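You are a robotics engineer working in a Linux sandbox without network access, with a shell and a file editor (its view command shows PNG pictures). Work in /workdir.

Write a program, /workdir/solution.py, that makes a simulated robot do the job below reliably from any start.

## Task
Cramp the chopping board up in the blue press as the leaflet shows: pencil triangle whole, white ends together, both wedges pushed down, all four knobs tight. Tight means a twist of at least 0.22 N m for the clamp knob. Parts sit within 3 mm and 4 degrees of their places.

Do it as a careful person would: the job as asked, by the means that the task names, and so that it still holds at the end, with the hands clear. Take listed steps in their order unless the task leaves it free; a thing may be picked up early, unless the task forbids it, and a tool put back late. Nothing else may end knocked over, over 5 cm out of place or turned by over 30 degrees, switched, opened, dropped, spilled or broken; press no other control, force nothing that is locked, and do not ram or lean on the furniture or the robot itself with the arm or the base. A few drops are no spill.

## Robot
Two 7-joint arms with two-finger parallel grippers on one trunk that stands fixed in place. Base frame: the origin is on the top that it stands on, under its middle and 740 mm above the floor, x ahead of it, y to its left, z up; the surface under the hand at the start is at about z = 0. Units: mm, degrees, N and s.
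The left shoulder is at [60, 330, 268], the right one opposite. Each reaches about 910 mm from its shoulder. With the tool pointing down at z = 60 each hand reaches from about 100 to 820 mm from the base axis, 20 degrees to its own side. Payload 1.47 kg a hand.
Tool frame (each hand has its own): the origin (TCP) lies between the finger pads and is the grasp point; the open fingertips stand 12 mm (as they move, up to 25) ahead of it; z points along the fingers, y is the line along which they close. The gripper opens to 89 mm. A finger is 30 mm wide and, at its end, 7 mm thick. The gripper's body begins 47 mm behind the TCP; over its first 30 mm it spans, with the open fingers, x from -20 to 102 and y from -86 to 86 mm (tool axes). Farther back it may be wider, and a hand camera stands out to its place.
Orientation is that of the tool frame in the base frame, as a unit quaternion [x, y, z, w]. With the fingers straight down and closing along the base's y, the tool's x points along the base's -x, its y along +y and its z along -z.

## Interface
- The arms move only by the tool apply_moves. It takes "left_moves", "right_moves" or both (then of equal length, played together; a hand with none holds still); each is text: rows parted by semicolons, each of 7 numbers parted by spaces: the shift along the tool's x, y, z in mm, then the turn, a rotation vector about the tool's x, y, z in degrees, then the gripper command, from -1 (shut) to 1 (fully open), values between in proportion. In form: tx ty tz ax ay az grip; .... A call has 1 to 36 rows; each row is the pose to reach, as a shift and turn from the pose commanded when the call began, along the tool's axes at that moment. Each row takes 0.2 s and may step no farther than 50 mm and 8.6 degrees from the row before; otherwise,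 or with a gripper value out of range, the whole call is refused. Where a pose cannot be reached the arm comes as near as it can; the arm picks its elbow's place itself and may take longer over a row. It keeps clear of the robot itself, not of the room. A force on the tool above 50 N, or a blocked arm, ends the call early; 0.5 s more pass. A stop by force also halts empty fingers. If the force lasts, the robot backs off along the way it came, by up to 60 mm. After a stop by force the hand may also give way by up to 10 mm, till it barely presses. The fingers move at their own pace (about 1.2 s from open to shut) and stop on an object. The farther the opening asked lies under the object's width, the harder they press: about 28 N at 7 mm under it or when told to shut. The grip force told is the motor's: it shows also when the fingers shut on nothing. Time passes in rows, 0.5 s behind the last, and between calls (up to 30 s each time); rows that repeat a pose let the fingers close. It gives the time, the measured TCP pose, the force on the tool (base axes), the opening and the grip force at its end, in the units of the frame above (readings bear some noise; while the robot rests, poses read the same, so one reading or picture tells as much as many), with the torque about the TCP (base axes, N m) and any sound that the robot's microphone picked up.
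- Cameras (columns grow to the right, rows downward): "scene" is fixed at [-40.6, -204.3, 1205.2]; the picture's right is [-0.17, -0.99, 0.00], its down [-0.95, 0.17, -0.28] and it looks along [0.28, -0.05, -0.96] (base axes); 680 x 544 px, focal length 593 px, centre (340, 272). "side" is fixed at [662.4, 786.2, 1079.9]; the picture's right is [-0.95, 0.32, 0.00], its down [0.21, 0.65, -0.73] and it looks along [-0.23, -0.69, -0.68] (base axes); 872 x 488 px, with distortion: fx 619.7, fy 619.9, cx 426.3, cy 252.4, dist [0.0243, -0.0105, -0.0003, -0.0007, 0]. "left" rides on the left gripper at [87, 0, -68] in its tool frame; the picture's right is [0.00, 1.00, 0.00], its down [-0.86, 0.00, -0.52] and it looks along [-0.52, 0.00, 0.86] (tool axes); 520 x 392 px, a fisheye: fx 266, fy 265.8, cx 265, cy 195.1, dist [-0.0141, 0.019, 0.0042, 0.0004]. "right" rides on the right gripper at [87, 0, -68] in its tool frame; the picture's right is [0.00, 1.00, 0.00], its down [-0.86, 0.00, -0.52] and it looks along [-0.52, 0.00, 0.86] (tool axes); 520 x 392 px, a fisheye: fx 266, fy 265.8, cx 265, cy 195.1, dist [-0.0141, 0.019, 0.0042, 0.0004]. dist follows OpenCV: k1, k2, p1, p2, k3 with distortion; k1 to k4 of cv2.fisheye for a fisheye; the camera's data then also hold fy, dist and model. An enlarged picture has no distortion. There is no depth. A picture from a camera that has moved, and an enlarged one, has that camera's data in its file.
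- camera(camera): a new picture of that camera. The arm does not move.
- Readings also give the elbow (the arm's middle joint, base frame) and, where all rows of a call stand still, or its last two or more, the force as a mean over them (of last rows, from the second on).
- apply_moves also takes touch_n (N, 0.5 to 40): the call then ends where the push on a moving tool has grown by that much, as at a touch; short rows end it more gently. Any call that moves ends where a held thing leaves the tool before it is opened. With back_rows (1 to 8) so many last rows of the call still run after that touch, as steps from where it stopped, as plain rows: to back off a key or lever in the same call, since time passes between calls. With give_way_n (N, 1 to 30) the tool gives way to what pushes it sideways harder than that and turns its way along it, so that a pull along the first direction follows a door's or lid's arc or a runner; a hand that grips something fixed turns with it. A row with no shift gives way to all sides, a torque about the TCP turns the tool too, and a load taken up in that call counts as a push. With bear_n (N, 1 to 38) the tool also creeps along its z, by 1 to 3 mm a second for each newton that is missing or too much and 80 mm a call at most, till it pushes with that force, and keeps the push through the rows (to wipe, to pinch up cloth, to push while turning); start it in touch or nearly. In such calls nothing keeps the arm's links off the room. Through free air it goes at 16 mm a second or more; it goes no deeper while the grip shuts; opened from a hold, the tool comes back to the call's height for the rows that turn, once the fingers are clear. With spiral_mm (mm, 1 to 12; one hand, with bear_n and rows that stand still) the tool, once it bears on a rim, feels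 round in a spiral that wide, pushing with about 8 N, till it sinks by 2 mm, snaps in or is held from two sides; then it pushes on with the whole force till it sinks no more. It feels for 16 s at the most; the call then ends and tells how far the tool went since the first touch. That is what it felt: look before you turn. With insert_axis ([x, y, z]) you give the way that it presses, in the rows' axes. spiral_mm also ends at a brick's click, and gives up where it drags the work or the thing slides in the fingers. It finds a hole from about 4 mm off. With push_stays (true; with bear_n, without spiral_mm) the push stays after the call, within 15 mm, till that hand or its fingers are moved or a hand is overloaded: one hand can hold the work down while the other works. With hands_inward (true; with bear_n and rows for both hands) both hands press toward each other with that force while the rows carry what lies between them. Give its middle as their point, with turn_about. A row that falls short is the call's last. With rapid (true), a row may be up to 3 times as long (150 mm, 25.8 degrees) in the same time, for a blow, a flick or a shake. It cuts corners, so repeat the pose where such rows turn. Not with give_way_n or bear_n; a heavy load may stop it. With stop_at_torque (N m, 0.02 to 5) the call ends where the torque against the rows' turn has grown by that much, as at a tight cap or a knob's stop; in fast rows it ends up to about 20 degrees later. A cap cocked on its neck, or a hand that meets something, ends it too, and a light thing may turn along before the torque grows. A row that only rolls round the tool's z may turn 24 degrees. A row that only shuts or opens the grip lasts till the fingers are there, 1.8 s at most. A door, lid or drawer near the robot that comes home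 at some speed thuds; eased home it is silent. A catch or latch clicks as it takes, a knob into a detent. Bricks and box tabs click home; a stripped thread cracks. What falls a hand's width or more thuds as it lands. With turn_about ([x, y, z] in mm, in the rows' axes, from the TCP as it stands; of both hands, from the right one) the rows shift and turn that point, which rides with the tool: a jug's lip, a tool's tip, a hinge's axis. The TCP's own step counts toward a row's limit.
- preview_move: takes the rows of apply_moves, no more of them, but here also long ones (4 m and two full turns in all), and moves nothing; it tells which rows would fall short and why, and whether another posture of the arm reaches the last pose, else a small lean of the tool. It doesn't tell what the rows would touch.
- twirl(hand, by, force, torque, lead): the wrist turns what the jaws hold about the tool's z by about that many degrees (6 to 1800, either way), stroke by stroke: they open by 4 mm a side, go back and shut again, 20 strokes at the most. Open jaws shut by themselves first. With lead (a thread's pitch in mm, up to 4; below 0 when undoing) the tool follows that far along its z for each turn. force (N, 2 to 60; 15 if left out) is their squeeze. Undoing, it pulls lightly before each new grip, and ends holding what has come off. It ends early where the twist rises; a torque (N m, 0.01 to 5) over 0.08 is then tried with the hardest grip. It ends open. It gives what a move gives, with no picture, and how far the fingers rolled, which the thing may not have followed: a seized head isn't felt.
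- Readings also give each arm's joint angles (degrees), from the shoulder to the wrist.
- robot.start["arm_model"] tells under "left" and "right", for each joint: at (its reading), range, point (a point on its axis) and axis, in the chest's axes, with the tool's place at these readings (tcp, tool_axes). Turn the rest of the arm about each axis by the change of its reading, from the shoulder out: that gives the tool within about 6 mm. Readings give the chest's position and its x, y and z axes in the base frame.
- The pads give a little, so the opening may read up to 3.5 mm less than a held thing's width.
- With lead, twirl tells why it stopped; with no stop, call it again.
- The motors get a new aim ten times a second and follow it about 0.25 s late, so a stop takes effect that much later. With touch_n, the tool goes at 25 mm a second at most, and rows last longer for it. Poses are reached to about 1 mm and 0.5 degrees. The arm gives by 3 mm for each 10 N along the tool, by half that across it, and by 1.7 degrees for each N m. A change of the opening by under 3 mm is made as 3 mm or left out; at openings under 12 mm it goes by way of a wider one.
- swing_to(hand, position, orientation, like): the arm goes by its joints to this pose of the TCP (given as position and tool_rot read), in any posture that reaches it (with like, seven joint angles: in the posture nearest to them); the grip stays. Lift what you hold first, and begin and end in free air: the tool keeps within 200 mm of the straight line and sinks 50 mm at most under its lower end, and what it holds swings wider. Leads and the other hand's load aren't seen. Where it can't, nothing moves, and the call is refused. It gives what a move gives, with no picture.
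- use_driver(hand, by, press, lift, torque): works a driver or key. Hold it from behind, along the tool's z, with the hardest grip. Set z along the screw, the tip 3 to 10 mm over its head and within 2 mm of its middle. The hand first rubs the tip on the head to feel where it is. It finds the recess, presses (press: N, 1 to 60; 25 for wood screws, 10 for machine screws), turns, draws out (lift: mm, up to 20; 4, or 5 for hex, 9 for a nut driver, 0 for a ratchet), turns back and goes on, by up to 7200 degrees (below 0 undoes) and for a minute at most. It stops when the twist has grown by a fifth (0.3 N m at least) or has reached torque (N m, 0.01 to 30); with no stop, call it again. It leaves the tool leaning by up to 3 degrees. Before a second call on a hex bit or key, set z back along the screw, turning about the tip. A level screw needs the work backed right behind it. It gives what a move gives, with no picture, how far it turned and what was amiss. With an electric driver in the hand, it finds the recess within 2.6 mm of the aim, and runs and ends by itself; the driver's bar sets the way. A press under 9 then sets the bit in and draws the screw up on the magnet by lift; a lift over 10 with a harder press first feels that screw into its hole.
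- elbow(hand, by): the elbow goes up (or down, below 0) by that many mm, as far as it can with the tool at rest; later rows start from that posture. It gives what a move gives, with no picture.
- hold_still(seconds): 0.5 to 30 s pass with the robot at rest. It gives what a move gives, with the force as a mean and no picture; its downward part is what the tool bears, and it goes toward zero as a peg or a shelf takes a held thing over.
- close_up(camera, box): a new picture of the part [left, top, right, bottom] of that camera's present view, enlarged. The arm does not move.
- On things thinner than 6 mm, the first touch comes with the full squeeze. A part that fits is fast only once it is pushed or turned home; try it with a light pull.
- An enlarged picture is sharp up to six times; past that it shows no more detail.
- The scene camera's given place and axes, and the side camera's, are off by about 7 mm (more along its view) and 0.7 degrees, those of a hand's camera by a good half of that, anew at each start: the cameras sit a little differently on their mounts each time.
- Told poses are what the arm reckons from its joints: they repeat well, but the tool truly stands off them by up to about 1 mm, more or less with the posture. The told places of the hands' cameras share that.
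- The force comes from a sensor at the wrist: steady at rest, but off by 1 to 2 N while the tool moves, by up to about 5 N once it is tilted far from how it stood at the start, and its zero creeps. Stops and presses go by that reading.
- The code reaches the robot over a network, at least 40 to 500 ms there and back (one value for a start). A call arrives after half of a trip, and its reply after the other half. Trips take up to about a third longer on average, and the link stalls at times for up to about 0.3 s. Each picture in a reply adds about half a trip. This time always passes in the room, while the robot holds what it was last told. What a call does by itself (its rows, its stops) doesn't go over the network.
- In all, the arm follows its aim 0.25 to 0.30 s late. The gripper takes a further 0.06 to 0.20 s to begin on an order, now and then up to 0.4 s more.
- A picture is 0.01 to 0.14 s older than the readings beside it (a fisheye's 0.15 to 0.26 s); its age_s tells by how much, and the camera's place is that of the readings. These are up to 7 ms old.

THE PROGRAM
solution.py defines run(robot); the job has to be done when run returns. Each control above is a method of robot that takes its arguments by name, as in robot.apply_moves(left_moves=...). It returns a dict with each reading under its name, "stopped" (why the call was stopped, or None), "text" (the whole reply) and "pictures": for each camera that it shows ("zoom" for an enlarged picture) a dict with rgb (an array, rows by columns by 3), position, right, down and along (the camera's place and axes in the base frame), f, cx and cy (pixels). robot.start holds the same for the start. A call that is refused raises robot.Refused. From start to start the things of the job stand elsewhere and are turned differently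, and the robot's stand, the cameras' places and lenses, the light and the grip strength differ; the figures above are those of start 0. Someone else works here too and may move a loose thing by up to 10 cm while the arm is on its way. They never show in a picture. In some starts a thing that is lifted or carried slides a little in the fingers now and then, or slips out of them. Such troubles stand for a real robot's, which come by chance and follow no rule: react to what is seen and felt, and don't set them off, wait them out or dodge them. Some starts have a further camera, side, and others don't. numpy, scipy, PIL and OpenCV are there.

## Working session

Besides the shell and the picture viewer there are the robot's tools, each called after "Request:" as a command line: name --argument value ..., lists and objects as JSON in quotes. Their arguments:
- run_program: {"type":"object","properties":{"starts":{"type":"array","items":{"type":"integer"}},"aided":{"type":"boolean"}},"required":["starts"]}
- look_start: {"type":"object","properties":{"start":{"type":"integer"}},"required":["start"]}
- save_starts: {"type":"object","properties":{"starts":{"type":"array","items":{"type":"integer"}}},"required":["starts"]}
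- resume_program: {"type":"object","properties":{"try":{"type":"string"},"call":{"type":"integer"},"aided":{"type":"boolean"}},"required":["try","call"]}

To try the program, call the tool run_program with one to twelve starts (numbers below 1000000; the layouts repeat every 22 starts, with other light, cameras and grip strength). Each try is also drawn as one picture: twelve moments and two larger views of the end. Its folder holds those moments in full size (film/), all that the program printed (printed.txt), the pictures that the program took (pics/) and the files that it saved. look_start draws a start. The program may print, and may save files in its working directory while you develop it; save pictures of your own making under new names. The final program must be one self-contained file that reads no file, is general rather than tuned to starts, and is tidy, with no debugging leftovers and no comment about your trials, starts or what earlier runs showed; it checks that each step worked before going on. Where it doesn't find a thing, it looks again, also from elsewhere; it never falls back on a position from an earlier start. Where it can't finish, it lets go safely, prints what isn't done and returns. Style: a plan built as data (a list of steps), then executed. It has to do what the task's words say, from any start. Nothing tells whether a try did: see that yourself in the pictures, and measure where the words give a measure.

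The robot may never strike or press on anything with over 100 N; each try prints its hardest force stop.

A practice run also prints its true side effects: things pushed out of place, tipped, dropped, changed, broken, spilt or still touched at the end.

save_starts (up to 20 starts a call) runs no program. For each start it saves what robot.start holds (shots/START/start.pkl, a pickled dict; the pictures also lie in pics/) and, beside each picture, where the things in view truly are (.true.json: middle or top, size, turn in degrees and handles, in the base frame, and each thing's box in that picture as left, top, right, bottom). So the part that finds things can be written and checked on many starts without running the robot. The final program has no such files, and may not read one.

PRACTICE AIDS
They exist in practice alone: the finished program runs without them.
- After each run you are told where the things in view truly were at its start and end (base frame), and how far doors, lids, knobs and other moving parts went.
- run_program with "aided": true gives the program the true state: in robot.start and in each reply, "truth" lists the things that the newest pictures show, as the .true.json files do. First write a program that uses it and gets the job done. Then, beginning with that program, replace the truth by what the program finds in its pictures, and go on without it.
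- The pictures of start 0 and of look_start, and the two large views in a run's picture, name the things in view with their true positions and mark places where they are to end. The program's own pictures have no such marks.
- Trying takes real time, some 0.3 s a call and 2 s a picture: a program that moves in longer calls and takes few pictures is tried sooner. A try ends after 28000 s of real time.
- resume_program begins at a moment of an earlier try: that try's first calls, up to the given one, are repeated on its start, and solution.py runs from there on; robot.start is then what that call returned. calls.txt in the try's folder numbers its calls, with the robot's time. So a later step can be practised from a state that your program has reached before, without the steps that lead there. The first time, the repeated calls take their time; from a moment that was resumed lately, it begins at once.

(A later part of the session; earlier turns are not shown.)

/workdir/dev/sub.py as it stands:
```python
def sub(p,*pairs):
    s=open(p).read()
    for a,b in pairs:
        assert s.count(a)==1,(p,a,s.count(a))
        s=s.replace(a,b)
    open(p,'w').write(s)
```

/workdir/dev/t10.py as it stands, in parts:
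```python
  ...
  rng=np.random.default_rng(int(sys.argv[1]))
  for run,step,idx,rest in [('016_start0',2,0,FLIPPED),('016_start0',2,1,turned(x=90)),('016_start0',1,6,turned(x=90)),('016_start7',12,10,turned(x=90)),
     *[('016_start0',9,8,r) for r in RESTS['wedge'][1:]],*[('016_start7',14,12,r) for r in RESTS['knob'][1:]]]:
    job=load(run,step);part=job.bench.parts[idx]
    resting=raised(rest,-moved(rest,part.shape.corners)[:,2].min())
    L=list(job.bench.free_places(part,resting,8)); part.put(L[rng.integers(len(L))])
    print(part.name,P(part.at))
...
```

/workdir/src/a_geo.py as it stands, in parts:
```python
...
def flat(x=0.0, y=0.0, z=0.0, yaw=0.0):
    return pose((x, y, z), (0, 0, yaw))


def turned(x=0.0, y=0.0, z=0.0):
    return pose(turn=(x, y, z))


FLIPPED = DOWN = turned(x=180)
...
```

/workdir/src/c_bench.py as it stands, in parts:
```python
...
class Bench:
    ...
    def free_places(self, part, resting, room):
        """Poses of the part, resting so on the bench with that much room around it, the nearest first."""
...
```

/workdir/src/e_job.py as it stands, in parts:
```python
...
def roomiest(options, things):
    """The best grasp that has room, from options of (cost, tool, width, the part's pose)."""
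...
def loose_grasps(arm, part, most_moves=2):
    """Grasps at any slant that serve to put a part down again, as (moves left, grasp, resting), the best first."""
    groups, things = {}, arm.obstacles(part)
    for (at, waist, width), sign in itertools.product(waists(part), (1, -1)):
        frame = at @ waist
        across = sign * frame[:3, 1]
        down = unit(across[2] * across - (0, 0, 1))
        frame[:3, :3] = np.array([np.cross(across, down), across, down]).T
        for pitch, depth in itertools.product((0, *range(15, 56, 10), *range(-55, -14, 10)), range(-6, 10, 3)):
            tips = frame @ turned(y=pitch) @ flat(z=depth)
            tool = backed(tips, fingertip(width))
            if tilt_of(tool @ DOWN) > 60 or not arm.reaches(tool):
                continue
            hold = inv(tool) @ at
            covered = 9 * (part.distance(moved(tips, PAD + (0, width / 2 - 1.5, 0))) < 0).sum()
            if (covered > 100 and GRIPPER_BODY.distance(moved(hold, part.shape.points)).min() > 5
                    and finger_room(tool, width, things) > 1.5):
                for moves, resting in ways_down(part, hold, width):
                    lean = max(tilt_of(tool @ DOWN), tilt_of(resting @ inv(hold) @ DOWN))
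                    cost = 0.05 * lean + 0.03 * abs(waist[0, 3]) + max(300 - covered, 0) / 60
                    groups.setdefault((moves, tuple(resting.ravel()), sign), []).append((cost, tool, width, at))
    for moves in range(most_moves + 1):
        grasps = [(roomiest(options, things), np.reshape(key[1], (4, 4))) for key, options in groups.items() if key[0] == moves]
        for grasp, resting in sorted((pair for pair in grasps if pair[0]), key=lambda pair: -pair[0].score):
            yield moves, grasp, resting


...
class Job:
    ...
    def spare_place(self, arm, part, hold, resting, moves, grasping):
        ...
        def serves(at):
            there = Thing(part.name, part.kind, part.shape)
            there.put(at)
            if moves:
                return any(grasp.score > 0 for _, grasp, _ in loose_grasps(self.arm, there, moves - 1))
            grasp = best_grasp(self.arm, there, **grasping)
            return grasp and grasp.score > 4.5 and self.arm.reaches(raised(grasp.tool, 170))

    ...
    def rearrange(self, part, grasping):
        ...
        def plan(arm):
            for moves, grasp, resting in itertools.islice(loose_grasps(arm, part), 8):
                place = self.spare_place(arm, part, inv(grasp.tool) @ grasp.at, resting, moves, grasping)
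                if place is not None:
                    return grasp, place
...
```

```bash
cd /workdir; python3 - <<'E'
import sys; sys.path.insert(0,'dev')
from sub import sub
sub('src/e_job.py',
('''        for pitch, depth in itertools.product((0, *range(15, 56, 10), *range(-55, -14, 10)), range(-6, 10, 3)):
            tips = frame @ turned(y=pitch) @ flat(z=depth)
''','''        for pitch, aside, depth in itertools.product((0, *range(15, 56, 10), *range(-55, -14, 10)),
                                                     (0,) if part.shape.radius > 50 else (0, -8, 8), range(-6, 10, 3)):
            tips = frame @ turned(y=pitch) @ flat(aside, 0, depth)
'''),
('covered > 100 and','covered > 60 and'),
('''cost = 0.05 * lean + 0.03 * abs(waist[0, 3]) + max(300 - covered, 0) / 60''','''cost = 0.05 * lean + 0.03 * abs(waist[0, 3]) + 0.05 * abs(aside) + max(260 - covered, 0) / 80'''),
('''    for moves in range(most_moves + 1):
        grasps = [(roomiest(options, things), np.reshape(key[1], (4, 4))) for key, options in groups.items() if key[0] == moves]
        for grasp, resting in sorted((pair for pair in grasps if pair[0]), key=lambda pair: -pair[0].score):
            yield moves, grasp, resting
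''','''    found = [(moves, roomiest(options, things), np.reshape(resting, (4, 4)))
             for (moves, resting, _), options in groups.items() if moves <= most_moves]
    return sorted((way for way in found if way[1]), key=lambda way: 7.5 * way[0] - way[1].score)
'''),
('any(grasp.score > 0 for','any(grasp.score > -1 for'),
('itertools.islice(loose_grasps(arm, part), 8)','loose_grasps(arm, part)[:8]'))
sub('dev/t10.py',('free_places(part,resting,8)','free_places(part,resting,20)'))
sub('dev/t10.py',("[('016_start0',2,0,FLIPPED),('016_start0',2,1,turned(x=90)),('016_start0',1,6,turned(x=90)),('016_start7',12,10,turned(x=90)),\n","[\n"))
E
(timeout 550 python3 dev/t10.py 2 > /tmp/a.txt &  timeout 550 python3 dev/t10.py 3 > /tmp/b.txt; wait); cat /tmp/a.txt /tmp/b.txt
```

```text
wedge (225,-625,6 y-90 t85)
   right score 2.8 o50 pick [359.2 -62.7  30.6 -27.3  16.1  31.1] place [327.8 -64.1  56.   64.1  45.2 -21.9] (225,-625,30 y0 t0) 0 0.3s
   fetchable
wedge (250,-25,15 y90 t90)
   right score 3.7 o38 pick [380.8  53.2  35.1 126.8  36.   26.9] place [391.2  57.5  68.1 -57.5  38.   24.2] (250,0,30 y-90 t0) 0 0.6s
   fetchable
wedge (375,-25,30 y90 t180)
   right score 2.2 o38 pick [450.3  42.6  35.2 -42.6  23.7  25.7] place [442.3  52.6  31.3  82.4  54.5  -7.3] (325,25,15 y-135 t90) 1 1.4s
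   right score 1.3 o38 pick [446.5  55.9  33.   79.1 -34.4   6.6] place [440.8  50.9  50.8  84.1  54.7  -5.7] (325,25,30 y-135 t0) 0 0.6s
   fetchable
knob (500,-475,17 y0 t90)
   right score 4.6 o54 pick [461.9 -18.3  35.8  18.3  -0.   -0. ] place [ 487.8  -17.2   35.8 -117.8    0.     0. ] (525,-475,17 y45 t90) 1 0.6s
   right score 1.2 o54 pick [478.2 -19.4  36.   64.4  49.6 -23.8] place [481.8 -15.2  34.7 105.2 -33.8  -9.2] (525,-475,15 y90 t0) 0 0.5s
   fetchable
knob (325,-575,15 y90 t64)
   right score 3.3 o54 pick [352.5 -41.3  32.4 -48.7 -18.8 -16.5] place [360.6 -44.3  33.8 -90.7  39.   -0.5] (325,-575,15 y-135 t0) 0 0.3s
   fetchable
knob (550,175,13 y45 t180)
   right score 0.6 o54 pick [696.1  47.   27.3 -62.  -48.6 -25.8] place [515.   53.7  32.7  81.3 -34.6   5.3] (375,75,17 y135 t90) 1 2.1s
   right score 1.1 o54 pick [510.2  48.8  28.9  86.2  44.9  -3. ] place [505.9  53.2  44.7 126.8 -36.  -27. ] (375,75,15 y180 t0) 0 0.5s
   fetchable
wedge (250,-625,6 y0 t85)
   right score 2.8 o50 pick [ 366.7  -53.6   29.2 -126.4  -36.2   26.7] place [ 340.3  -60.1   59.7 -119.9   34.9  -20.1] (250,-625,30 y0 t0) 0 0.4s
   fetchable
wedge (500,-175,15 y-135 t90)
   right score 3.7 o38 pick [451.4  23.8  35.1 -68.8 -41.9 -16.3] place [450.4  22.9  68.1  67.1 -41.5  17.5] (475,-175,30 y0 t0) 0 0.6s
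   fetchable
wedge (325,-25,30 y45 t180)
   right score 3.2 o38 pick [405.3  51.1  32.8  83.9 -34.8   3.7] place [442.6  52.9  29.6  82.1  54.5  -7.6] (325,25,15 y45 t90) 1 2.0s
   right score 1.3 o38 pick [446.5  55.9  33.   79.1 -34.4   6.6] place [440.8  50.9  50.8  84.1  54.7  -5.7] (325,25,30 y45 t0) 0 0.6s
   fetchable
knob (600,-475,17 y-135 t90)
   right score 2.1 o54 pick [548.5 -17.   27.8  62.   48.6 -25.8] place [569.5 -18.5  36.9 -71.5  33.2  11.1] (600,-500,15 y-90 t0) 0 0.5s
   fetchable
knob (600,-500,15 y0 t64)
   right score 3.3 o54 pick [578.1 -17.1  32.4  17.1  -7.4  23.9] place [561.6 -18.4  33.8  63.4  34.9 -17.5] (600,-500,15 y-135 t0) 0 0.2s
   fetchable
knob (600,175,13 y0 t180)
   right score 3.3 o54 pick [ 740.8   43.2   29.6 -133.2   10.9  -10.3] place [538.4  57.7  29.6 -57.7  12.7   8. ] (350,125,13 y0 t180) 2 22.6s
   right score 0.6 o54 pick [540.5  55.8  27.3  94.2  54.9   4. ] place [532.   58.8  32.7 121.2 -29.9 -18.1] (350,125,17 y0 t90) 1 1.7s
   right score 2.2 o54 pick [548.1  56.1  29.9 -56.1  29.1  19.5] place [536.9  56.1  30.5  78.9  54.  -10.6] (350,125,15 y-45 t0) 0 0.3s
   fetchable
```

```bash
cd /workdir; ls; wc -l src/*.py
```

```text
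build.sh
dev
log.sh
mont.py
pics
resume.sh
runs
shots
solution.py
src
start0
truth.json
v
  265 src/a_geo.py
  337 src/b_see.py
  116 src/b_see2.py
  154 src/c_bench.py
  243 src/d_arm.py
  670 src/e_job.py
 1785 total
```

```bash
cd /workdir; cat src/e_job.py
```

```text
# ---------------------------------------------------------------- grasping

Grasp = namedtuple("Grasp", "score tool opening width at")
Style = namedtuple("Style", "offset leeway depth turns")
STYLES = {"stave": Style(20, 40, 13, (0,)), "strip": Style(10, 60, 12, (0, 180)), "bar": Style(0, 20, 14, (0, 180)),
          "wedge": Style(0, 0, 18, (0, 180)), "knob": Style(0, 3, 13, tuple(range(0, 360, 15)))}
PAD = np.array([(x, 0, z) for x in np.arange(-13.5, 14, 3) for z in np.arange(-28.5, 0, 3)])
PLAYS = ((10, 0), (6, 0), (6, 3), (6, -3), (3.5, 0), (4, 2), (4, -2), (2, 0))
ON_END, ON_EDGE = ([turned(**{axis: angle}) for angle in (90, -90)] for axis in "yx")
# How a part can be put down: upright, one turning move away from that, or two.
WAYS_DOWN = {"stave": ([np.eye(4)], ON_END, ON_EDGE + [FLIPPED]),
             "strip": ([np.eye(4), FLIPPED], ON_END, ON_EDGE),
             "bar": ([np.eye(4), FLIPPED], ON_END, ON_EDGE),
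             "wedge": ([np.eye(4)], [turned(y=90 - WEDGE_SLOPE), turned(y=WEDGE_SLOPE - 90)] + ON_EDGE, [FLIPPED]),
             "knob": ([np.eye(4)], ON_END + [turned(y=64), turned(y=-64)], [FLIPPED])}


def finger_room(tool, opening, things):
    points, fingers = hand_points(tool, opening), gripper(opening).fingers
    corners = [moved(inv(tool) @ thing.at, thing.shape.corners) for thing in things]
    return min([clearance(points, things, 8), 3 * points[:, 2].min()] + [fingers.distance(c).min() for c in corners])


def roomiest(options, things):
    """The best grasp that has room, from options of (cost, tool, width, the part's pose)."""
    best = None
    trials = [(min(play - abs(shift), 6) - option[0], play, shift, option) for option in options for play, shift in PLAYS]
    for bound, play, shift, (cost, tool, width, at) in sorted(trials, key=lambda trial: -trial[0]):
        if best and bound <= best.score:
            break
        room = finger_room(tool @ flat(y=shift), width + 2 * play, things)
        score = min(bound, room - 0.5 - cost)
        if room > 0.8 and (best is None or score > best.score):
            best = Grasp(score, tool @ flat(y=shift), width + 2 * play, width, at)
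    return best


def best_grasp(arm, part, depth=None, pitch=0):
    """The best grasp from above with which a part that is about upright can be put in the press."""
    style, (_, width, height) = STYLES[part.kind], part.shape.size
    depth, options = depth or style.depth, []
    offsets = np.unique(np.linspace(-1, 1, 9 if style.leeway > 5 else 3) * style.leeway)
    for turn, offset, shallower in itertools.product(style.turns, offsets, (0, depth - 5.5)):
        at, tips = part.at @ flat(yaw=turn), depth - shallower - 0.13 * abs(pitch) - height / 2
        tool = backed(at @ DOWN @ pose((style.offset + offset, 0, tips), (0, pitch, 0)), fingertip(width))
        if tilt_of(at) < 30 and arm.reaches(tool) and arm.reaches(raised(tool, CARRY_HEIGHT - tool[2, 3])):
            cost = 0.8 * abs(offset) / max(style.leeway, 1) + 0.4 * shallower + 0.002 * abs(arm.polar(tool)[3])
            options.append((cost, tool, width, at))
    return roomiest(options, arm.obstacles(part))


def waists(part):
    """Where fingers can close on a part: its pose, a frame in it whose y is the closing line, and its width there."""
    at, size = part.at, part.shape.size
    if part.kind == "knob":
        heading = np.degrees(np.arctan2(at[2, 1], at[2, 0]))
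        turns = range(0, 180, 30) if abs(at[2, 2]) > 0.9 else [0]
        return [(at @ flat(yaw=heading + turn), flat(z=6.5), size[1]) for turn in turns]
    if part.kind == "wedge":
        return [(at, flat(z=18), size[1]), (at, flat(z=18, yaw=90), 17.5)]
    return [(at, flat(share * size[0]) @ turned(x=roll), size[1 + roll // 90])
            for share in (0, 0.15, -0.15, 0.3, -0.3) for roll in (0, 90)]


def ways_down(part, hold, width):
    """How a part that is held so can rest on the bench, each with the number of turning moves that it leaves to do."""
    for moves, rests in enumerate(WAYS_DOWN[part.kind]):
        for rest in rests:
            resting = raised(rest, -moved(rest, part.shape.corners)[:, 2].min())
            tool = resting @ inv(hold)
            if tilt_of(tool @ DOWN) < 62 and hand_points(tool, width)[:, 2].min() > 1:
                yield moves, resting


def loose_grasps(arm, part, most_moves=2):
    """Grasps at any slant that serve to put a part down again, as (moves left, grasp, resting), the best first."""
    groups, things = {}, arm.obstacles(part)
    for (at, waist, width), sign in itertools.product(waists(part), (1, -1)):
        frame = at @ waist
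        across = sign * frame[:3, 1]
        down = unit(across[2] * across - (0, 0, 1))
        frame[:3, :3] = np.array([np.cross(across, down), across, down]).T
        for pitch, aside, depth in itertools.product((0, *range(15, 56, 10), *range(-55, -14, 10)),
                                                     (0,) if part.shape.radius > 50 else (0, -8, 8), range(-6, 10, 3)):
            tips = frame @ turned(y=pitch) @ flat(aside, 0, depth)
            tool = backed(tips, fingertip(width))
            if tilt_of(tool @ DOWN) > 60 or not arm.reaches(tool):
                continue
            hold = inv(tool) @ at
            covered = 9 * (part.distance(moved(tips, PAD + (0, width / 2 - 1.5, 0))) < 0).sum()
            if (covered > 60 and GRIPPER_BODY.distance(moved(hold, part.shape.points)).min() > 5
                    and finger_room(tool, width, things) > 1.5):
                for moves, resting in ways_down(part, hold, width):
                    lean = max(tilt_of(tool @ DOWN), tilt_of(resting @ inv(hold) @ DOWN))
                    cost = 0.05 * lean + 0.03 * abs(waist[0, 3]) + 0.05 * abs(aside) + max(260 - covered, 0) / 80
                    groups.setdefault((moves, tuple(resting.ravel()), sign), []).append((cost, tool, width, at))
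    found = [(moves, roomiest(options, things), np.reshape(resting, (4, 4)))
             for (moves, resting, _), options in groups.items() if moves <= most_moves]
    return sorted((way for way in found if way[1]), key=lambda way: 7.5 * way[0] - way[1].score)


def pick_up(arm, part, grasp):
    arm.opening = grasp.opening
    arm.travel(arm.clear_of(grasp.tool))
    arm.grip(grasp.opening)
    if arm.feel(grasp.tool, 5, 5) and norm(arm.tool[:3, 3] - grasp.tool[:3, 3]) > 3:
        part.lose()
        raise Trouble(f"a finger met something beside the {part.name}")
    arm.grip(0)
    hold = inv(arm.tool) @ grasp.at
    hold[:3, :3], hold[1, 3] = (inv(grasp.tool) @ grasp.at)[:3, :3], 0
    if part.kind == "strip" and abs(arm.width + grasp.width - part.shape.size[1:].sum()) < 0.8:
        part.put(part.at @ turned(x=90))
        raise Trouble("the strip lies on another side than it seemed to")
    part.lose()
    if not -2.5 < arm.width - grasp.width < 1.3:
        raise Trouble(f"the fingers did not close on the {part.name} as they should")
    arm.held, arm.hold, arm.held_width = part, hold, arm.width
    arm.lift(12)


def set_down(arm, at):
    part = arm.held
    arm.travel(arm.clear_of(arm.carrying(at)))
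    arm.feel(arm.carrying(raised(at, -4)), 3, 1.5)
    arm.let_go(14)
    part.put(at)
    arm.move(arm.clear_of(arm.tool), 15)


# ---------------------------------------------------------------- the job

SURVEY = {"left": [(520, -30), (340, -30), (340, 220), (520, 220)],
          "right": [(340, -780), (520, -780), (520, -530), (340, -560), (440, -280)]}
SURVEY_HEIGHT = 430.0
THREAD_TOP, THREAD_PITCH = 79.5, 1.25
SEATING, TIGHT = 0.09, 0.32


class Job:
    """The two arms at the bench, and the skills that the plan's steps use."""

    def __init__(self, robot):
        self.bench = Bench()
        self.arms = {side: Arm(robot, side, self.bench) for side in ARM_BASES}
        self.arm, self.part = self.arms["right"], None

    @property
    def press(self):
        return self.bench.press.at

    def use(self, side):
        """That arm, with the other one out of its way."""
        for arm in self.arms.values():
            if arm.side != side:
                arm.park()
        return self.arms[side]

    # -- finding things

    def overview(self, arm, yaw=0):
        arm.opening, views = WIDE_OPEN, []
        for x, y in SURVEY[arm.side]:
            arm.travel(arm.viewpoint(x, y, SURVEY_HEIGHT, yaw, 25))
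            views.append(arm.look())
        return views

    def survey(self):
        bench = self.bench
        views = {}
        for side, arm in self.arms.items():
            views[side] = self.overview(self.use(side))
            arm.eye.learn_tint(views[side])
        all_views = views["left"] + views["right"]
        bench.find_press(all_views)
        bench.find_leaflet(all_views)
        for side, over in (("left", (50, 130, 200)), ("right", (30, 0, 190))):
            arm = self.use(side)
            radius, bearing, height = arm.polar(bench.press.at @ flat(*over))[:3]
            for twist in (-120, 0, 120):
                arm.travel(arm.from_polar(radius, bearing, height, twist, 0, 0))
                views[side].append(arm.look())
            bench.press.at, fit = calibrate(arm.eye, views[side], bench.press.at)
            if fit.support < 0.7:
                raise Trouble(f"the {side} camera does not see the press well")
        bench.find_leaflet(all_views)
        bench.find_rack(all_views)
        bench.find_parts(bench.parts, all_views, WHOLE_AREA)
        bench.mark_border()

    def nearest_arm(self, point):
        return self.use("right" if norm(point[:2] - ARM_BASES["right"]) < 700 else "left")

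    def search_near(self, part, point):
        """Looks round that point for the part, however it lies, and then once more from closer by."""
        views = []
        for height, reach, first in ((320, 170, 0), (170 + 0.7 * part.shape.radius, 30, 60)):
            arm = self.nearest_arm(point)
            for bearing in np.radians(first + np.array([0, 120, 240])):
                views.append(arm.look_at(point + 85 * np.array([np.cos(bearing), np.sin(bearing), 0]), 0, height))
                self.bench.refresh(views[-1])
            found = self.bench.find_fallen(part, views, around(point, reach + part.shape.radius))
            if not found or found[0][0] < 0.8 * GOOD_FIT:
                return False
            point = found[0][1][:3, 3]
        part.put(found[0][1])
        return True

    def search(self, part):
        """Looks for a part that is not where it was: close by first, then over the whole bench."""
        bench = self.bench
        if part.last_seen is not None and self.search_near(part, part.last_seen):
            return
        views = [view for side in self.arms for view in self.overview(self.use(side), 20)]
        bench.find_parts(bench.parts, views, WHOLE_AREA)
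        if part.at is not None:
            return
        tried = []
        for _, at in bench.find_fallen(part, views, WHOLE_AREA):
            if len(tried) < 3 and all(norm(at[:3, 3] - point) > 100 for point in tried):
                tried.append(at[:3, 3])
                if self.search_near(part, tried[-1]):
                    return
        raise Trouble(f"the {part.name} is not to be found")

    def locate(self, arm, part, yaw):
        """Takes a close look at the part and its neighbours; tells whether it is still there."""
        before = part.at
        height = max(230, 0.95 * part.shape.size[0]) + max(part.top() - 60, 0)
        self.bench.refresh(self.use(arm.side).look_at(part.at[:3, 3], yaw, height))
        return part.at is not None and norm(part.at[:3, 3] - before[:3, 3]) < 15

    # -- fetching parts

    def choose(self, name, **grasping):
        """The step's part: the loose one of that name that is easiest to take. One that is lost is looked for."""
        def trouble(part):
            if part.at is None:
                return 1e6
            grasp = best_grasp(self.arm, part, **grasping)
            return norm(part.at[:2, 3] - self.arm.base) + (3000 if grasp is None else 200 * max(3 - grasp.score, 0))
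        if self.part is None:
            self.part = min((part for part in self.bench.parts if part.name == name and part.place is None), key=trouble)
        if self.part.at is None:
            self.search(self.part)
        return self.part

    def fetch(self, name, **grasping):
        """Takes a part up in the right hand; one that it can't take is first moved or turned."""
        arm = self.arm
        if abs(arm.joints[2]) > 70:
            arm.park()
        for _ in range(8):
            part = self.choose(name, **grasping)
            grasp = best_grasp(arm, part, **grasping)
            if grasp is None:
                self.rearrange(part, grasping)
            elif self.locate(arm, part, yaw_of(grasp.tool)) and (grasp := best_grasp(arm, part, **grasping)):
                return pick_up(arm, part, grasp)
        raise Trouble(f"the {name} can't be taken hold of")

    def spare_place(self, arm, part, hold, resting, moves, grasping):
        """A free place where the arm can put the part down so, and from which the right hand can go on with it."""
        def serves(at):
            there = Thing(part.name, part.kind, part.shape)
            there.put(at)
            if moves:
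                return any(grasp.score > -1 for _, grasp, _ in loose_grasps(self.arm, there, moves - 1))
            grasp = best_grasp(self.arm, there, **grasping)
            return grasp and grasp.score > 4.5 and self.arm.reaches(raised(grasp.tool, 170))

        def reachable(at):
            tool = at @ inv(hold)
            return (arm.reaches(tool) and arm.reaches(raised(tool, 140)) and (not moves or 370 < self.arm.polar(at)[0] < 540)
                    and min(arm.room(raised(tool, 25), 20, hold, part), 4 * finger_room(raised(tool, 3), 60, things)) >= 12)
        lying, part.at = part.at, None
        part.last_seen, things = part.last_seen if lying is None else lying[:3, 3], self.bench.things()
        places = itertools.chain(*(filter(reachable, self.bench.free_places(part, resting, room)) for room in (60, 35, 18)))
        place = next(filter(serves, itertools.islice(places, 60 if moves else None)), None)
        part.at = lying
        return place

    def rearrange(self, part, grasping):
        """Moves a part to a better place, and turns it toward upright as far as one grasp allows."""
        def plan(arm):
            for moves, grasp, resting in loose_grasps(arm, part)[:8]:
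                place = self.spare_place(arm, part, inv(grasp.tool) @ grasp.at, resting, moves, grasping)
                if place is not None:
                    return grasp, place
        for arm in sorted(self.arms.values(), key=lambda arm: norm(part.at[:2, 3] - arm.base) - 150 * arm.handed):
            if plan(arm):
                if self.locate(arm, part, yaw_of(part.at)) and (move := plan(arm)):
                    pick_up(arm, part, move[0])
                    set_down(arm, move[1])
                return
        if self.locate(self.nearest_arm(part.at[:3, 3]), part, yaw_of(part.at)):
< truncated lines 297-334 >
...s_down(arm.held, arm.hold, arm.width):
            place = self.spare_place(arm, arm.held, arm.hold, resting, moves, {})
            if place is not None:
                return set_down(arm, place)
        raise Trouble(f"there is no free place for the {arm.held.name}")

    def recover(self):
        """After trouble, gets both hands empty and clear of the work."""
        for arm in self.arms.values():
            if not arm.held and arm.width > arm.opening + 5:
                arm.grip(arm.width + 7)
            if not arm.held and tilt_of(arm.tool @ DOWN) > 30:
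                arm.move(backed(arm.tool, 60), 15)
            if arm.tool[2, 3] < CARRY_HEIGHT + 25:
                arm.lift(CARRY_HEIGHT + 30 - arm.tool[2, 3])
            if arm.held:
                self.put_aside(arm)

    # -- checking

    def in_press(self, at):
        return inv(self.press) @ at

    def offset(self, part, place):
        """How far the part is from its place: along the press's x, y and z, and by which angle."""
        at = self.in_press(part.at)
        turns = (0,) if part.kind == "stave" else (0, 180)
        return *(at - place)[:3, 3], min(norm(turn_of(inv(place) @ at @ flat(yaw=turn))) for turn in turns)

    def lies_near(self, part, place, leeway):
        return (np.abs(self.offset(part, place)) < leeway).all()

    def inspect(self, part, place, view=None):
        """Looks how a part in the press lies."""
        at = self.press @ place
        view = view or self.arm.look_at(at[:3, 3], yaw_of(at) + 90, max(260, 0.8 * part.shape.size[0]))
        blockers = self.bench.near(at, part.shape.radius, part)
        fits = [settle(part.shape, guess, [view], (4, 3, 2, 1.5), blockers)
                for guess in (at, at @ flat(y=-4), at @ flat(y=-9), flat(*part.at[:2, 3], at[2, 3]) @ pose(turn=turn_of(at)))]
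        part.at, fit = max(fits, key=lambda found: found[1].support)
        if fit.support < 0.6:
            part.lose()
            raise Trouble(f"the {part.name} is not seen at its place")

    def done(self, part, place):
        part.place, part.at, self.part = place, self.press @ place, None

    # -- strips and staves

    def lower_onto_rails(self, place, gap, floor):
        """Lays the held part down that far from its place; the fingertips stay above the floor height."""
        arm, part = self.arm, self.arm.held
        back = 4 if part.kind == "stave" else 0
        arm.travel(arm.carrying(self.press @ flat(-back, -gap, 70) @ place))
        arm.check_hold()
        drop = floor - (arm.carrying(place) @ pose((0, 0, fingertip(arm.width))))[2, 3]

        def over(x, y, z):
            return arm.carrying(self.press @ flat(x, y, max(z, drop)) @ place)
        arm.move(over(-back, -max(gap, 4), 27))
        if arm.feel(over(-back, -max(gap, 4), 4), 3) and arm.held_at()[2, 3] > place[2, 3] + max(drop, 4) + 2:
            raise Trouble(f"the {part.name} met something above the rails")
        if back and not arm.feel(over(7, -gap, 4), 3, 1):
            raise Trouble(f"the {part.name} did not reach the back fence")
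        arm.feel(over(self.in_press(arm.held_at())[0, 3] - 1 if back else 0, -gap, -3), 3, 1.5)
        arm.let_go(3.5)
        arm.lift(45)

    def shove(self, part, place, gap, x):
        """Pushes the part toward the side fence with one fingertip, from that gap to its place."""
        arm, face = self.arm, place[1, 3] - part.shape.size[1] / 2
        start, depth = face - gap - 2.5, place[2, 3] + part.shape.size[2] / 2 - 5
        arm.opening = 80
        finger = turned(x=12) @ DOWN @ pose((0, -arm.opening / 2, -fingertip(arm.opening)))

        def tip_at(y, z):
            return self.press @ flat(x, y, z) @ finger
        arm.travel(tip_at(start, 100), 0)
        arm.move(tip_at(start, 66))
        arm.grip(arm.opening)
        if arm.feel(tip_at(start, depth), 4) and (arm.tool @ inv(finger))[2, 3] > depth + 2:
            raise Trouble(f"the finger did not get behind the {part.name}")
        arm.feel(tip_at(face + 5, depth), 5, 2)
        reached = self.in_press(arm.tool @ inv(finger))[1, 3]
        part.at = self.press @ flat(y=reached - face) @ place
        arm.follow([tip_at(reached - 2, depth + up) for up in (2, 20, 45)])
        return face - reached

    def lay(self, name, y, depth, gap, floor=0, shoves=(0,)):
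        arm, part = self.use("right"), self.choose(name, depth=depth)
        place = flat(0, y, RAIL_TOP + part.shape.size[2] / 2)
        if self.lies_near(part, place, (25, 30, 1.5, 6)):
            self.use("right")
            self.drag(arm, part, (self.press @ flat(y=-1) @ place - part.at)[:3, 3] * (1, 1, 0))
        else:
            self.fetch(name, depth=depth)
            self.lower_onto_rails(place, gap, floor)
        for _ in range(3):
            for x in shoves:
                self.shove(part, place, max(gap, 10), x)
            self.inspect(part, place)
            if self.lies_near(part, place, (2.2, 2.2, 1, 1.5)):
                return self.done(part, place)
            self.drag(arm, part, (self.press @ place - part.at)[:3, 3] * (1, 1, 0))
        raise Trouble(f"the {part.name} does not lie at its place")

    # -- wedges

    def wedge(self, x):
        arm, part = self.arm, self.choose("wedge")
        place = flat(x, -134, 21, -90) @ turned(y=WEDGE_SLOPE) @ flat(z=30)

        def over(height, y=0):
            return arm.carrying(self.press @ flat(y=y) @ place @ flat(z=height))
        self.fetch("wedge")
        arm.travel(over(55))
        arm.check_hold()
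        for y in (0, -1.5, 1.5, -3, 3):
            arm.move(over(35, y))
            arm.feel(over(2, y), 4, 2)
            if arm.held_at()[2, 3] < place[2, 3] + 22:
                break
        else:
            raise Trouble("the wedge does not enter the gap")
        arm.press(over(2), 9)
        arm.let_go(10)
        arm.lift(40)
        self.done(part, place)

    def push_down(self, wedge):
        """Presses the wedge home with shut fingers; returns how far it then stands above its place."""
        arm, top = self.arm, self.press @ wedge.place @ flat(z=30)
        tools = [backed(top @ flat(yaw=turn) @ DOWN, fingertip(0)) for turn in (0, 180)]
        tool = min(tools, key=lambda tool: abs(arm.polar(tool)[3]))
        arm.opening = 0
        arm.travel(backed(tool, 30))
        arm.grip(0)
        if not arm.feel(backed(tool, -8), 2, 1.5):
            raise Trouble("the wedge is not felt at its place")
        arm.press(raised(tool, -1), 42, 5)
        height = arm.tool[2, 3] - tool[2, 3]
        arm.lift(25)
        return height

    def seat_wedges(self):
        wedges = [part for part in self.bench.parts if part.kind == "wedge"]
        for _ in range(2):
            heights = [self.push_down(wedge) for wedge in wedges]
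        if max(heights) > 1.5:
            raise Trouble("a wedge does not go down")

    # -- bars

    def bar(self, x, pitch):
        arm, part = self.arm, self.choose("bar", pitch=pitch)
        place = flat(x, 0, (BOARD_TOP + BAR_TOP) / 2, -90)

        def over(height, dx=0, dy=0):
            return arm.carrying(self.press @ flat(dx, dy, height) @ place)
        if not self.lies_near(part, place, (3, 3, 4, 2)):
            self.fetch("bar", pitch=pitch)
            arm.travel(over(65))
            for dx, dy in ((0, 0), (0, 2), (0, -2), (1.5, 0), (-1.5, 0), (0, 4), (0, -4)):
                arm.move(over(42, dx, dy))
                arm.feel(over(-4, dx, dy), 5, 2.5)
                if arm.held_at()[2, 3] < place[2, 3] + 3:
                    break
            else:
                raise Trouble("the bar does not go over the studs")
            arm.let_go(10)
            arm.lift(50)
        self.inspect(part, place)
        if not self.lies_near(part, place, (3, 4, 1, 1)):
            part.lose()
            raise Trouble("the bar does not lie at its place")
        self.done(part, place)

    # -- knobs

    def on_stud(self, x, y, bottom):
        """Tool poses that hold a knob on that stud, as a function of the twist, and how far the twist may go."""
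        tool = self.press @ flat(x, y, bottom + 30 - STYLES["knob"].depth + fingertip(35))
        radius, bearing, height = self.arm.polar(tool)[:3]

        def twisted(twist):
            return self.arm.from_polar(radius, bearing, height, twist, 0, 0)
        hand = gripper(45).points
        limit = next(limit for limit in range(150, 0, -10) if all(
            clearance(moved(twisted(twist), hand), COLUMNS + [self.bench.leaflet], 12) >= 12
            for twist in range(-limit, limit + 1, 10)))
        return twisted, limit

    def start_knob(self, x, y):
        self.fetch("knob")
        arm, part = self.arm, self.part
        twisted, limit = self.on_stud(x, y, STUD_TOP)

        def over(height, twist, shift=(0, 0)):
            knob = self.press @ flat(x + shift[0], y + shift[1], STUD_TOP + 15 + height)
            return arm.carrying(flat(*knob[:3, 3], yaw_of(twisted(twist))))
        arm.travel(over(25, limit))
        arm.check_hold()
        for shift in ((0, 0), (1.5, 0), (-1.5, 0), (0, 1.5), (0, -1.5)):
            arm.travel(over(8, limit, shift))
            if not arm.feel(over(-9, limit, shift), 3, 1.5):
                raise Trouble("the knob does not meet the stud")
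            arm.bear(4)
            height = arm.held_at()[2, 3] - STUD_TOP - 15
            arm.follow([over(height, twist, shift) for twist in np.linspace(limit, -limit, 40)[1:]], 0, bear_n=4)
            if arm.feel(raised(arm.tool, 6), 7, 1):
                break
        else:
            raise Trouble("the knob does not take to the thread")
        arm.let_go(10)
        self.done(part, flat(x, y, BAR_TOP + 15))
        part.height = THREAD_TOP - THREAD_PITCH * limit / 180

    def knob_on(self, x, y):
        return next(part for part in self.bench.parts
                    if part.kind == "knob" and part.place is not None and np.allclose(part.place[:2, 3], (x, y)))

    def take_knob(self, knob, twist):
        """Grips a knob on its stud, with the hand twisted so."""
        arm, (twisted, _) = self.arm, self.on_stud(*knob.place[:2, 3], knob.height)
        if norm(arm.tool[:2, 3] - twisted(0)[:2, 3]) > 6:
            arm.opening = 45
            arm.travel(raised(twisted(twist), 25))
            arm.grip(45)
        else:
            arm.grip(45)
            arm.roll(arm.polar(arm.tool)[3] - twist, 24)
            arm.move(raised(twisted(twist), 3))
        if arm.feel(twisted(twist), 5) and arm.tool[2, 3] > twisted(0)[2, 3] + 3:
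            raise Trouble("a finger met the knob's top")
        arm.grip(0)
        if abs(arm.width - 34.5) > 2.5:
            raise Trouble("the knob is not felt on its stud")

    def wind(self, knob, depth, step):
        """Turns a knob in strokes by that depth, down or up; tells whether it met something on the way down."""
        arm, goal = self.arm, knob.height - depth
        limit = self.on_stud(*knob.place[:2, 3], knob.height)[1]
        while abs(knob.height - goal) > 0.03:
            stroke = np.clip(360 * (knob.height - goal) / THREAD_PITCH, -2 * limit, 2 * limit)
            self.take_knob(knob, stroke / 2)
            met = arm.roll(stroke, step, **({"stop_at_torque": SEATING} if depth > 0 else {}))
            knob.height -= THREAD_PITCH * (stroke / 2 - arm.polar(arm.tool)[3] if met else stroke) / 360
            if met:
                return True
        return False

    def leave_knob(self):
        self.arm.grip(45)
        self.arm.lift(40)

    def run_down(self, x, y):
        knob = self.knob_on(x, y)
        self.wind(knob, knob.height - BAR_TOP - 0.8, 24)
        self.leave_knob()

    def even_up(self, x):
        """Seats both knobs of a bar so that it lies flat: the first to meet it tips it, and is eased off again."""
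        first, second = self.knob_on(x, -STUD_Y), self.knob_on(x, STUD_Y)
        for knob in (first, second):
            height = knob.height
            if not self.wind(knob, 5, 9):
                raise Trouble("a knob does not meet its bar")
            if knob is first:
                self.wind(knob, (knob.height - height) / 6 - 0.08, 9)
            self.leave_knob()

    def tighten(self, x, y):
        arm, knob = self.arm, self.knob_on(x, y)
        for _ in range(4):
            self.take_knob(knob, 60)
            twists = [0, 0]
            arm.roll(90, 2.5, stop_at_torque=0.6 * TIGHT)
            while arm.polar(arm.tool)[3] > -60:
                arm.roll(3, 1.5)
                twists.append(arm.moment[2])
                if np.median(twists[-3:]) > TIGHT or (np.array(twists) > 0.8 * TIGHT).sum() > 12:
                    return self.leave_knob()
        raise Trouble("a knob does not get tight")

    def withdraw(self):
        for arm in self.arms.values():
            arm.opening = WIDE_OPEN
            arm.park()


# ---------------------------------------------------------------- the plan

Step = namedtuple("Step", "what skill details")
STUDS = [(x, y) for x in (STUD_X, -STUD_X) for y in (STUD_Y, -STUD_Y)]
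PLAN = [
    Step("survey the bench", Job.survey, {}),
    Step("lay a strip at the side fence", Job.lay, dict(name="strip", y=134, depth=12, gap=16.5)),
    *[Step(f"lay stave {k + 1}", Job.lay, dict(name=f"stave {k + 1}", y=STAVE_PLACES[k], depth=13, gap=16.5))
      for k in range(5)],
    Step("lay stave 6", Job.lay, dict(name="stave 6", y=STAVE_PLACES[5], depth=9, gap=10.5, floor=45.5)),
    Step("lay the second strip", Job.lay, dict(name="strip", y=-122, depth=6.5, gap=1, floor=51, shoves=(76, -76))),
    Step("drive the back wedge", Job.wedge, dict(x=34)),
    Step("drive the front wedge", Job.wedge, dict(x=-34)),
    Step("push both wedges down", Job.seat_wedges, {}),
    Step("put on the back bar", Job.bar, dict(x=STUD_X, pitch=0)),
    Step("put on the front bar", Job.bar, dict(x=-STUD_X, pitch=25)),
    *[Step(what, skill, dict(x=x, y=y)) for x, y in STUDS
      for what, skill in (("start a knob on its stud", Job.start_knob), ("run the knob down", Job.run_down))],
    *[Step("seat a bar's knobs evenly", Job.even_up, dict(x=x)) for x in (STUD_X, -STUD_X)],
    *[Step("tighten a knob", Job.tighten, dict(x=x, y=y)) for x, y in 2 * STUDS[::-1]],
    Step("take the hands away", Job.withdraw, {}),
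]
ATTEMPTS = 5


def attempt(action):
    """Runs the action; tells whether it went through."""
    try:
        action()
        return True
    except Trouble as trouble:
        print(trouble)
        return False


def run(robot):
    job = Job(robot)
    for number, step in enumerate(PLAN):
        for _ in range(ATTEMPTS):
            if attempt(lambda: step.skill(job, **step.details)):
                break
            attempt(job.recover)
        else:
            attempt(job.withdraw)
            print("Not done:", "; ".join(step.what for step in PLAN[number:]))
            return
    print("The board is cramped up.")
```

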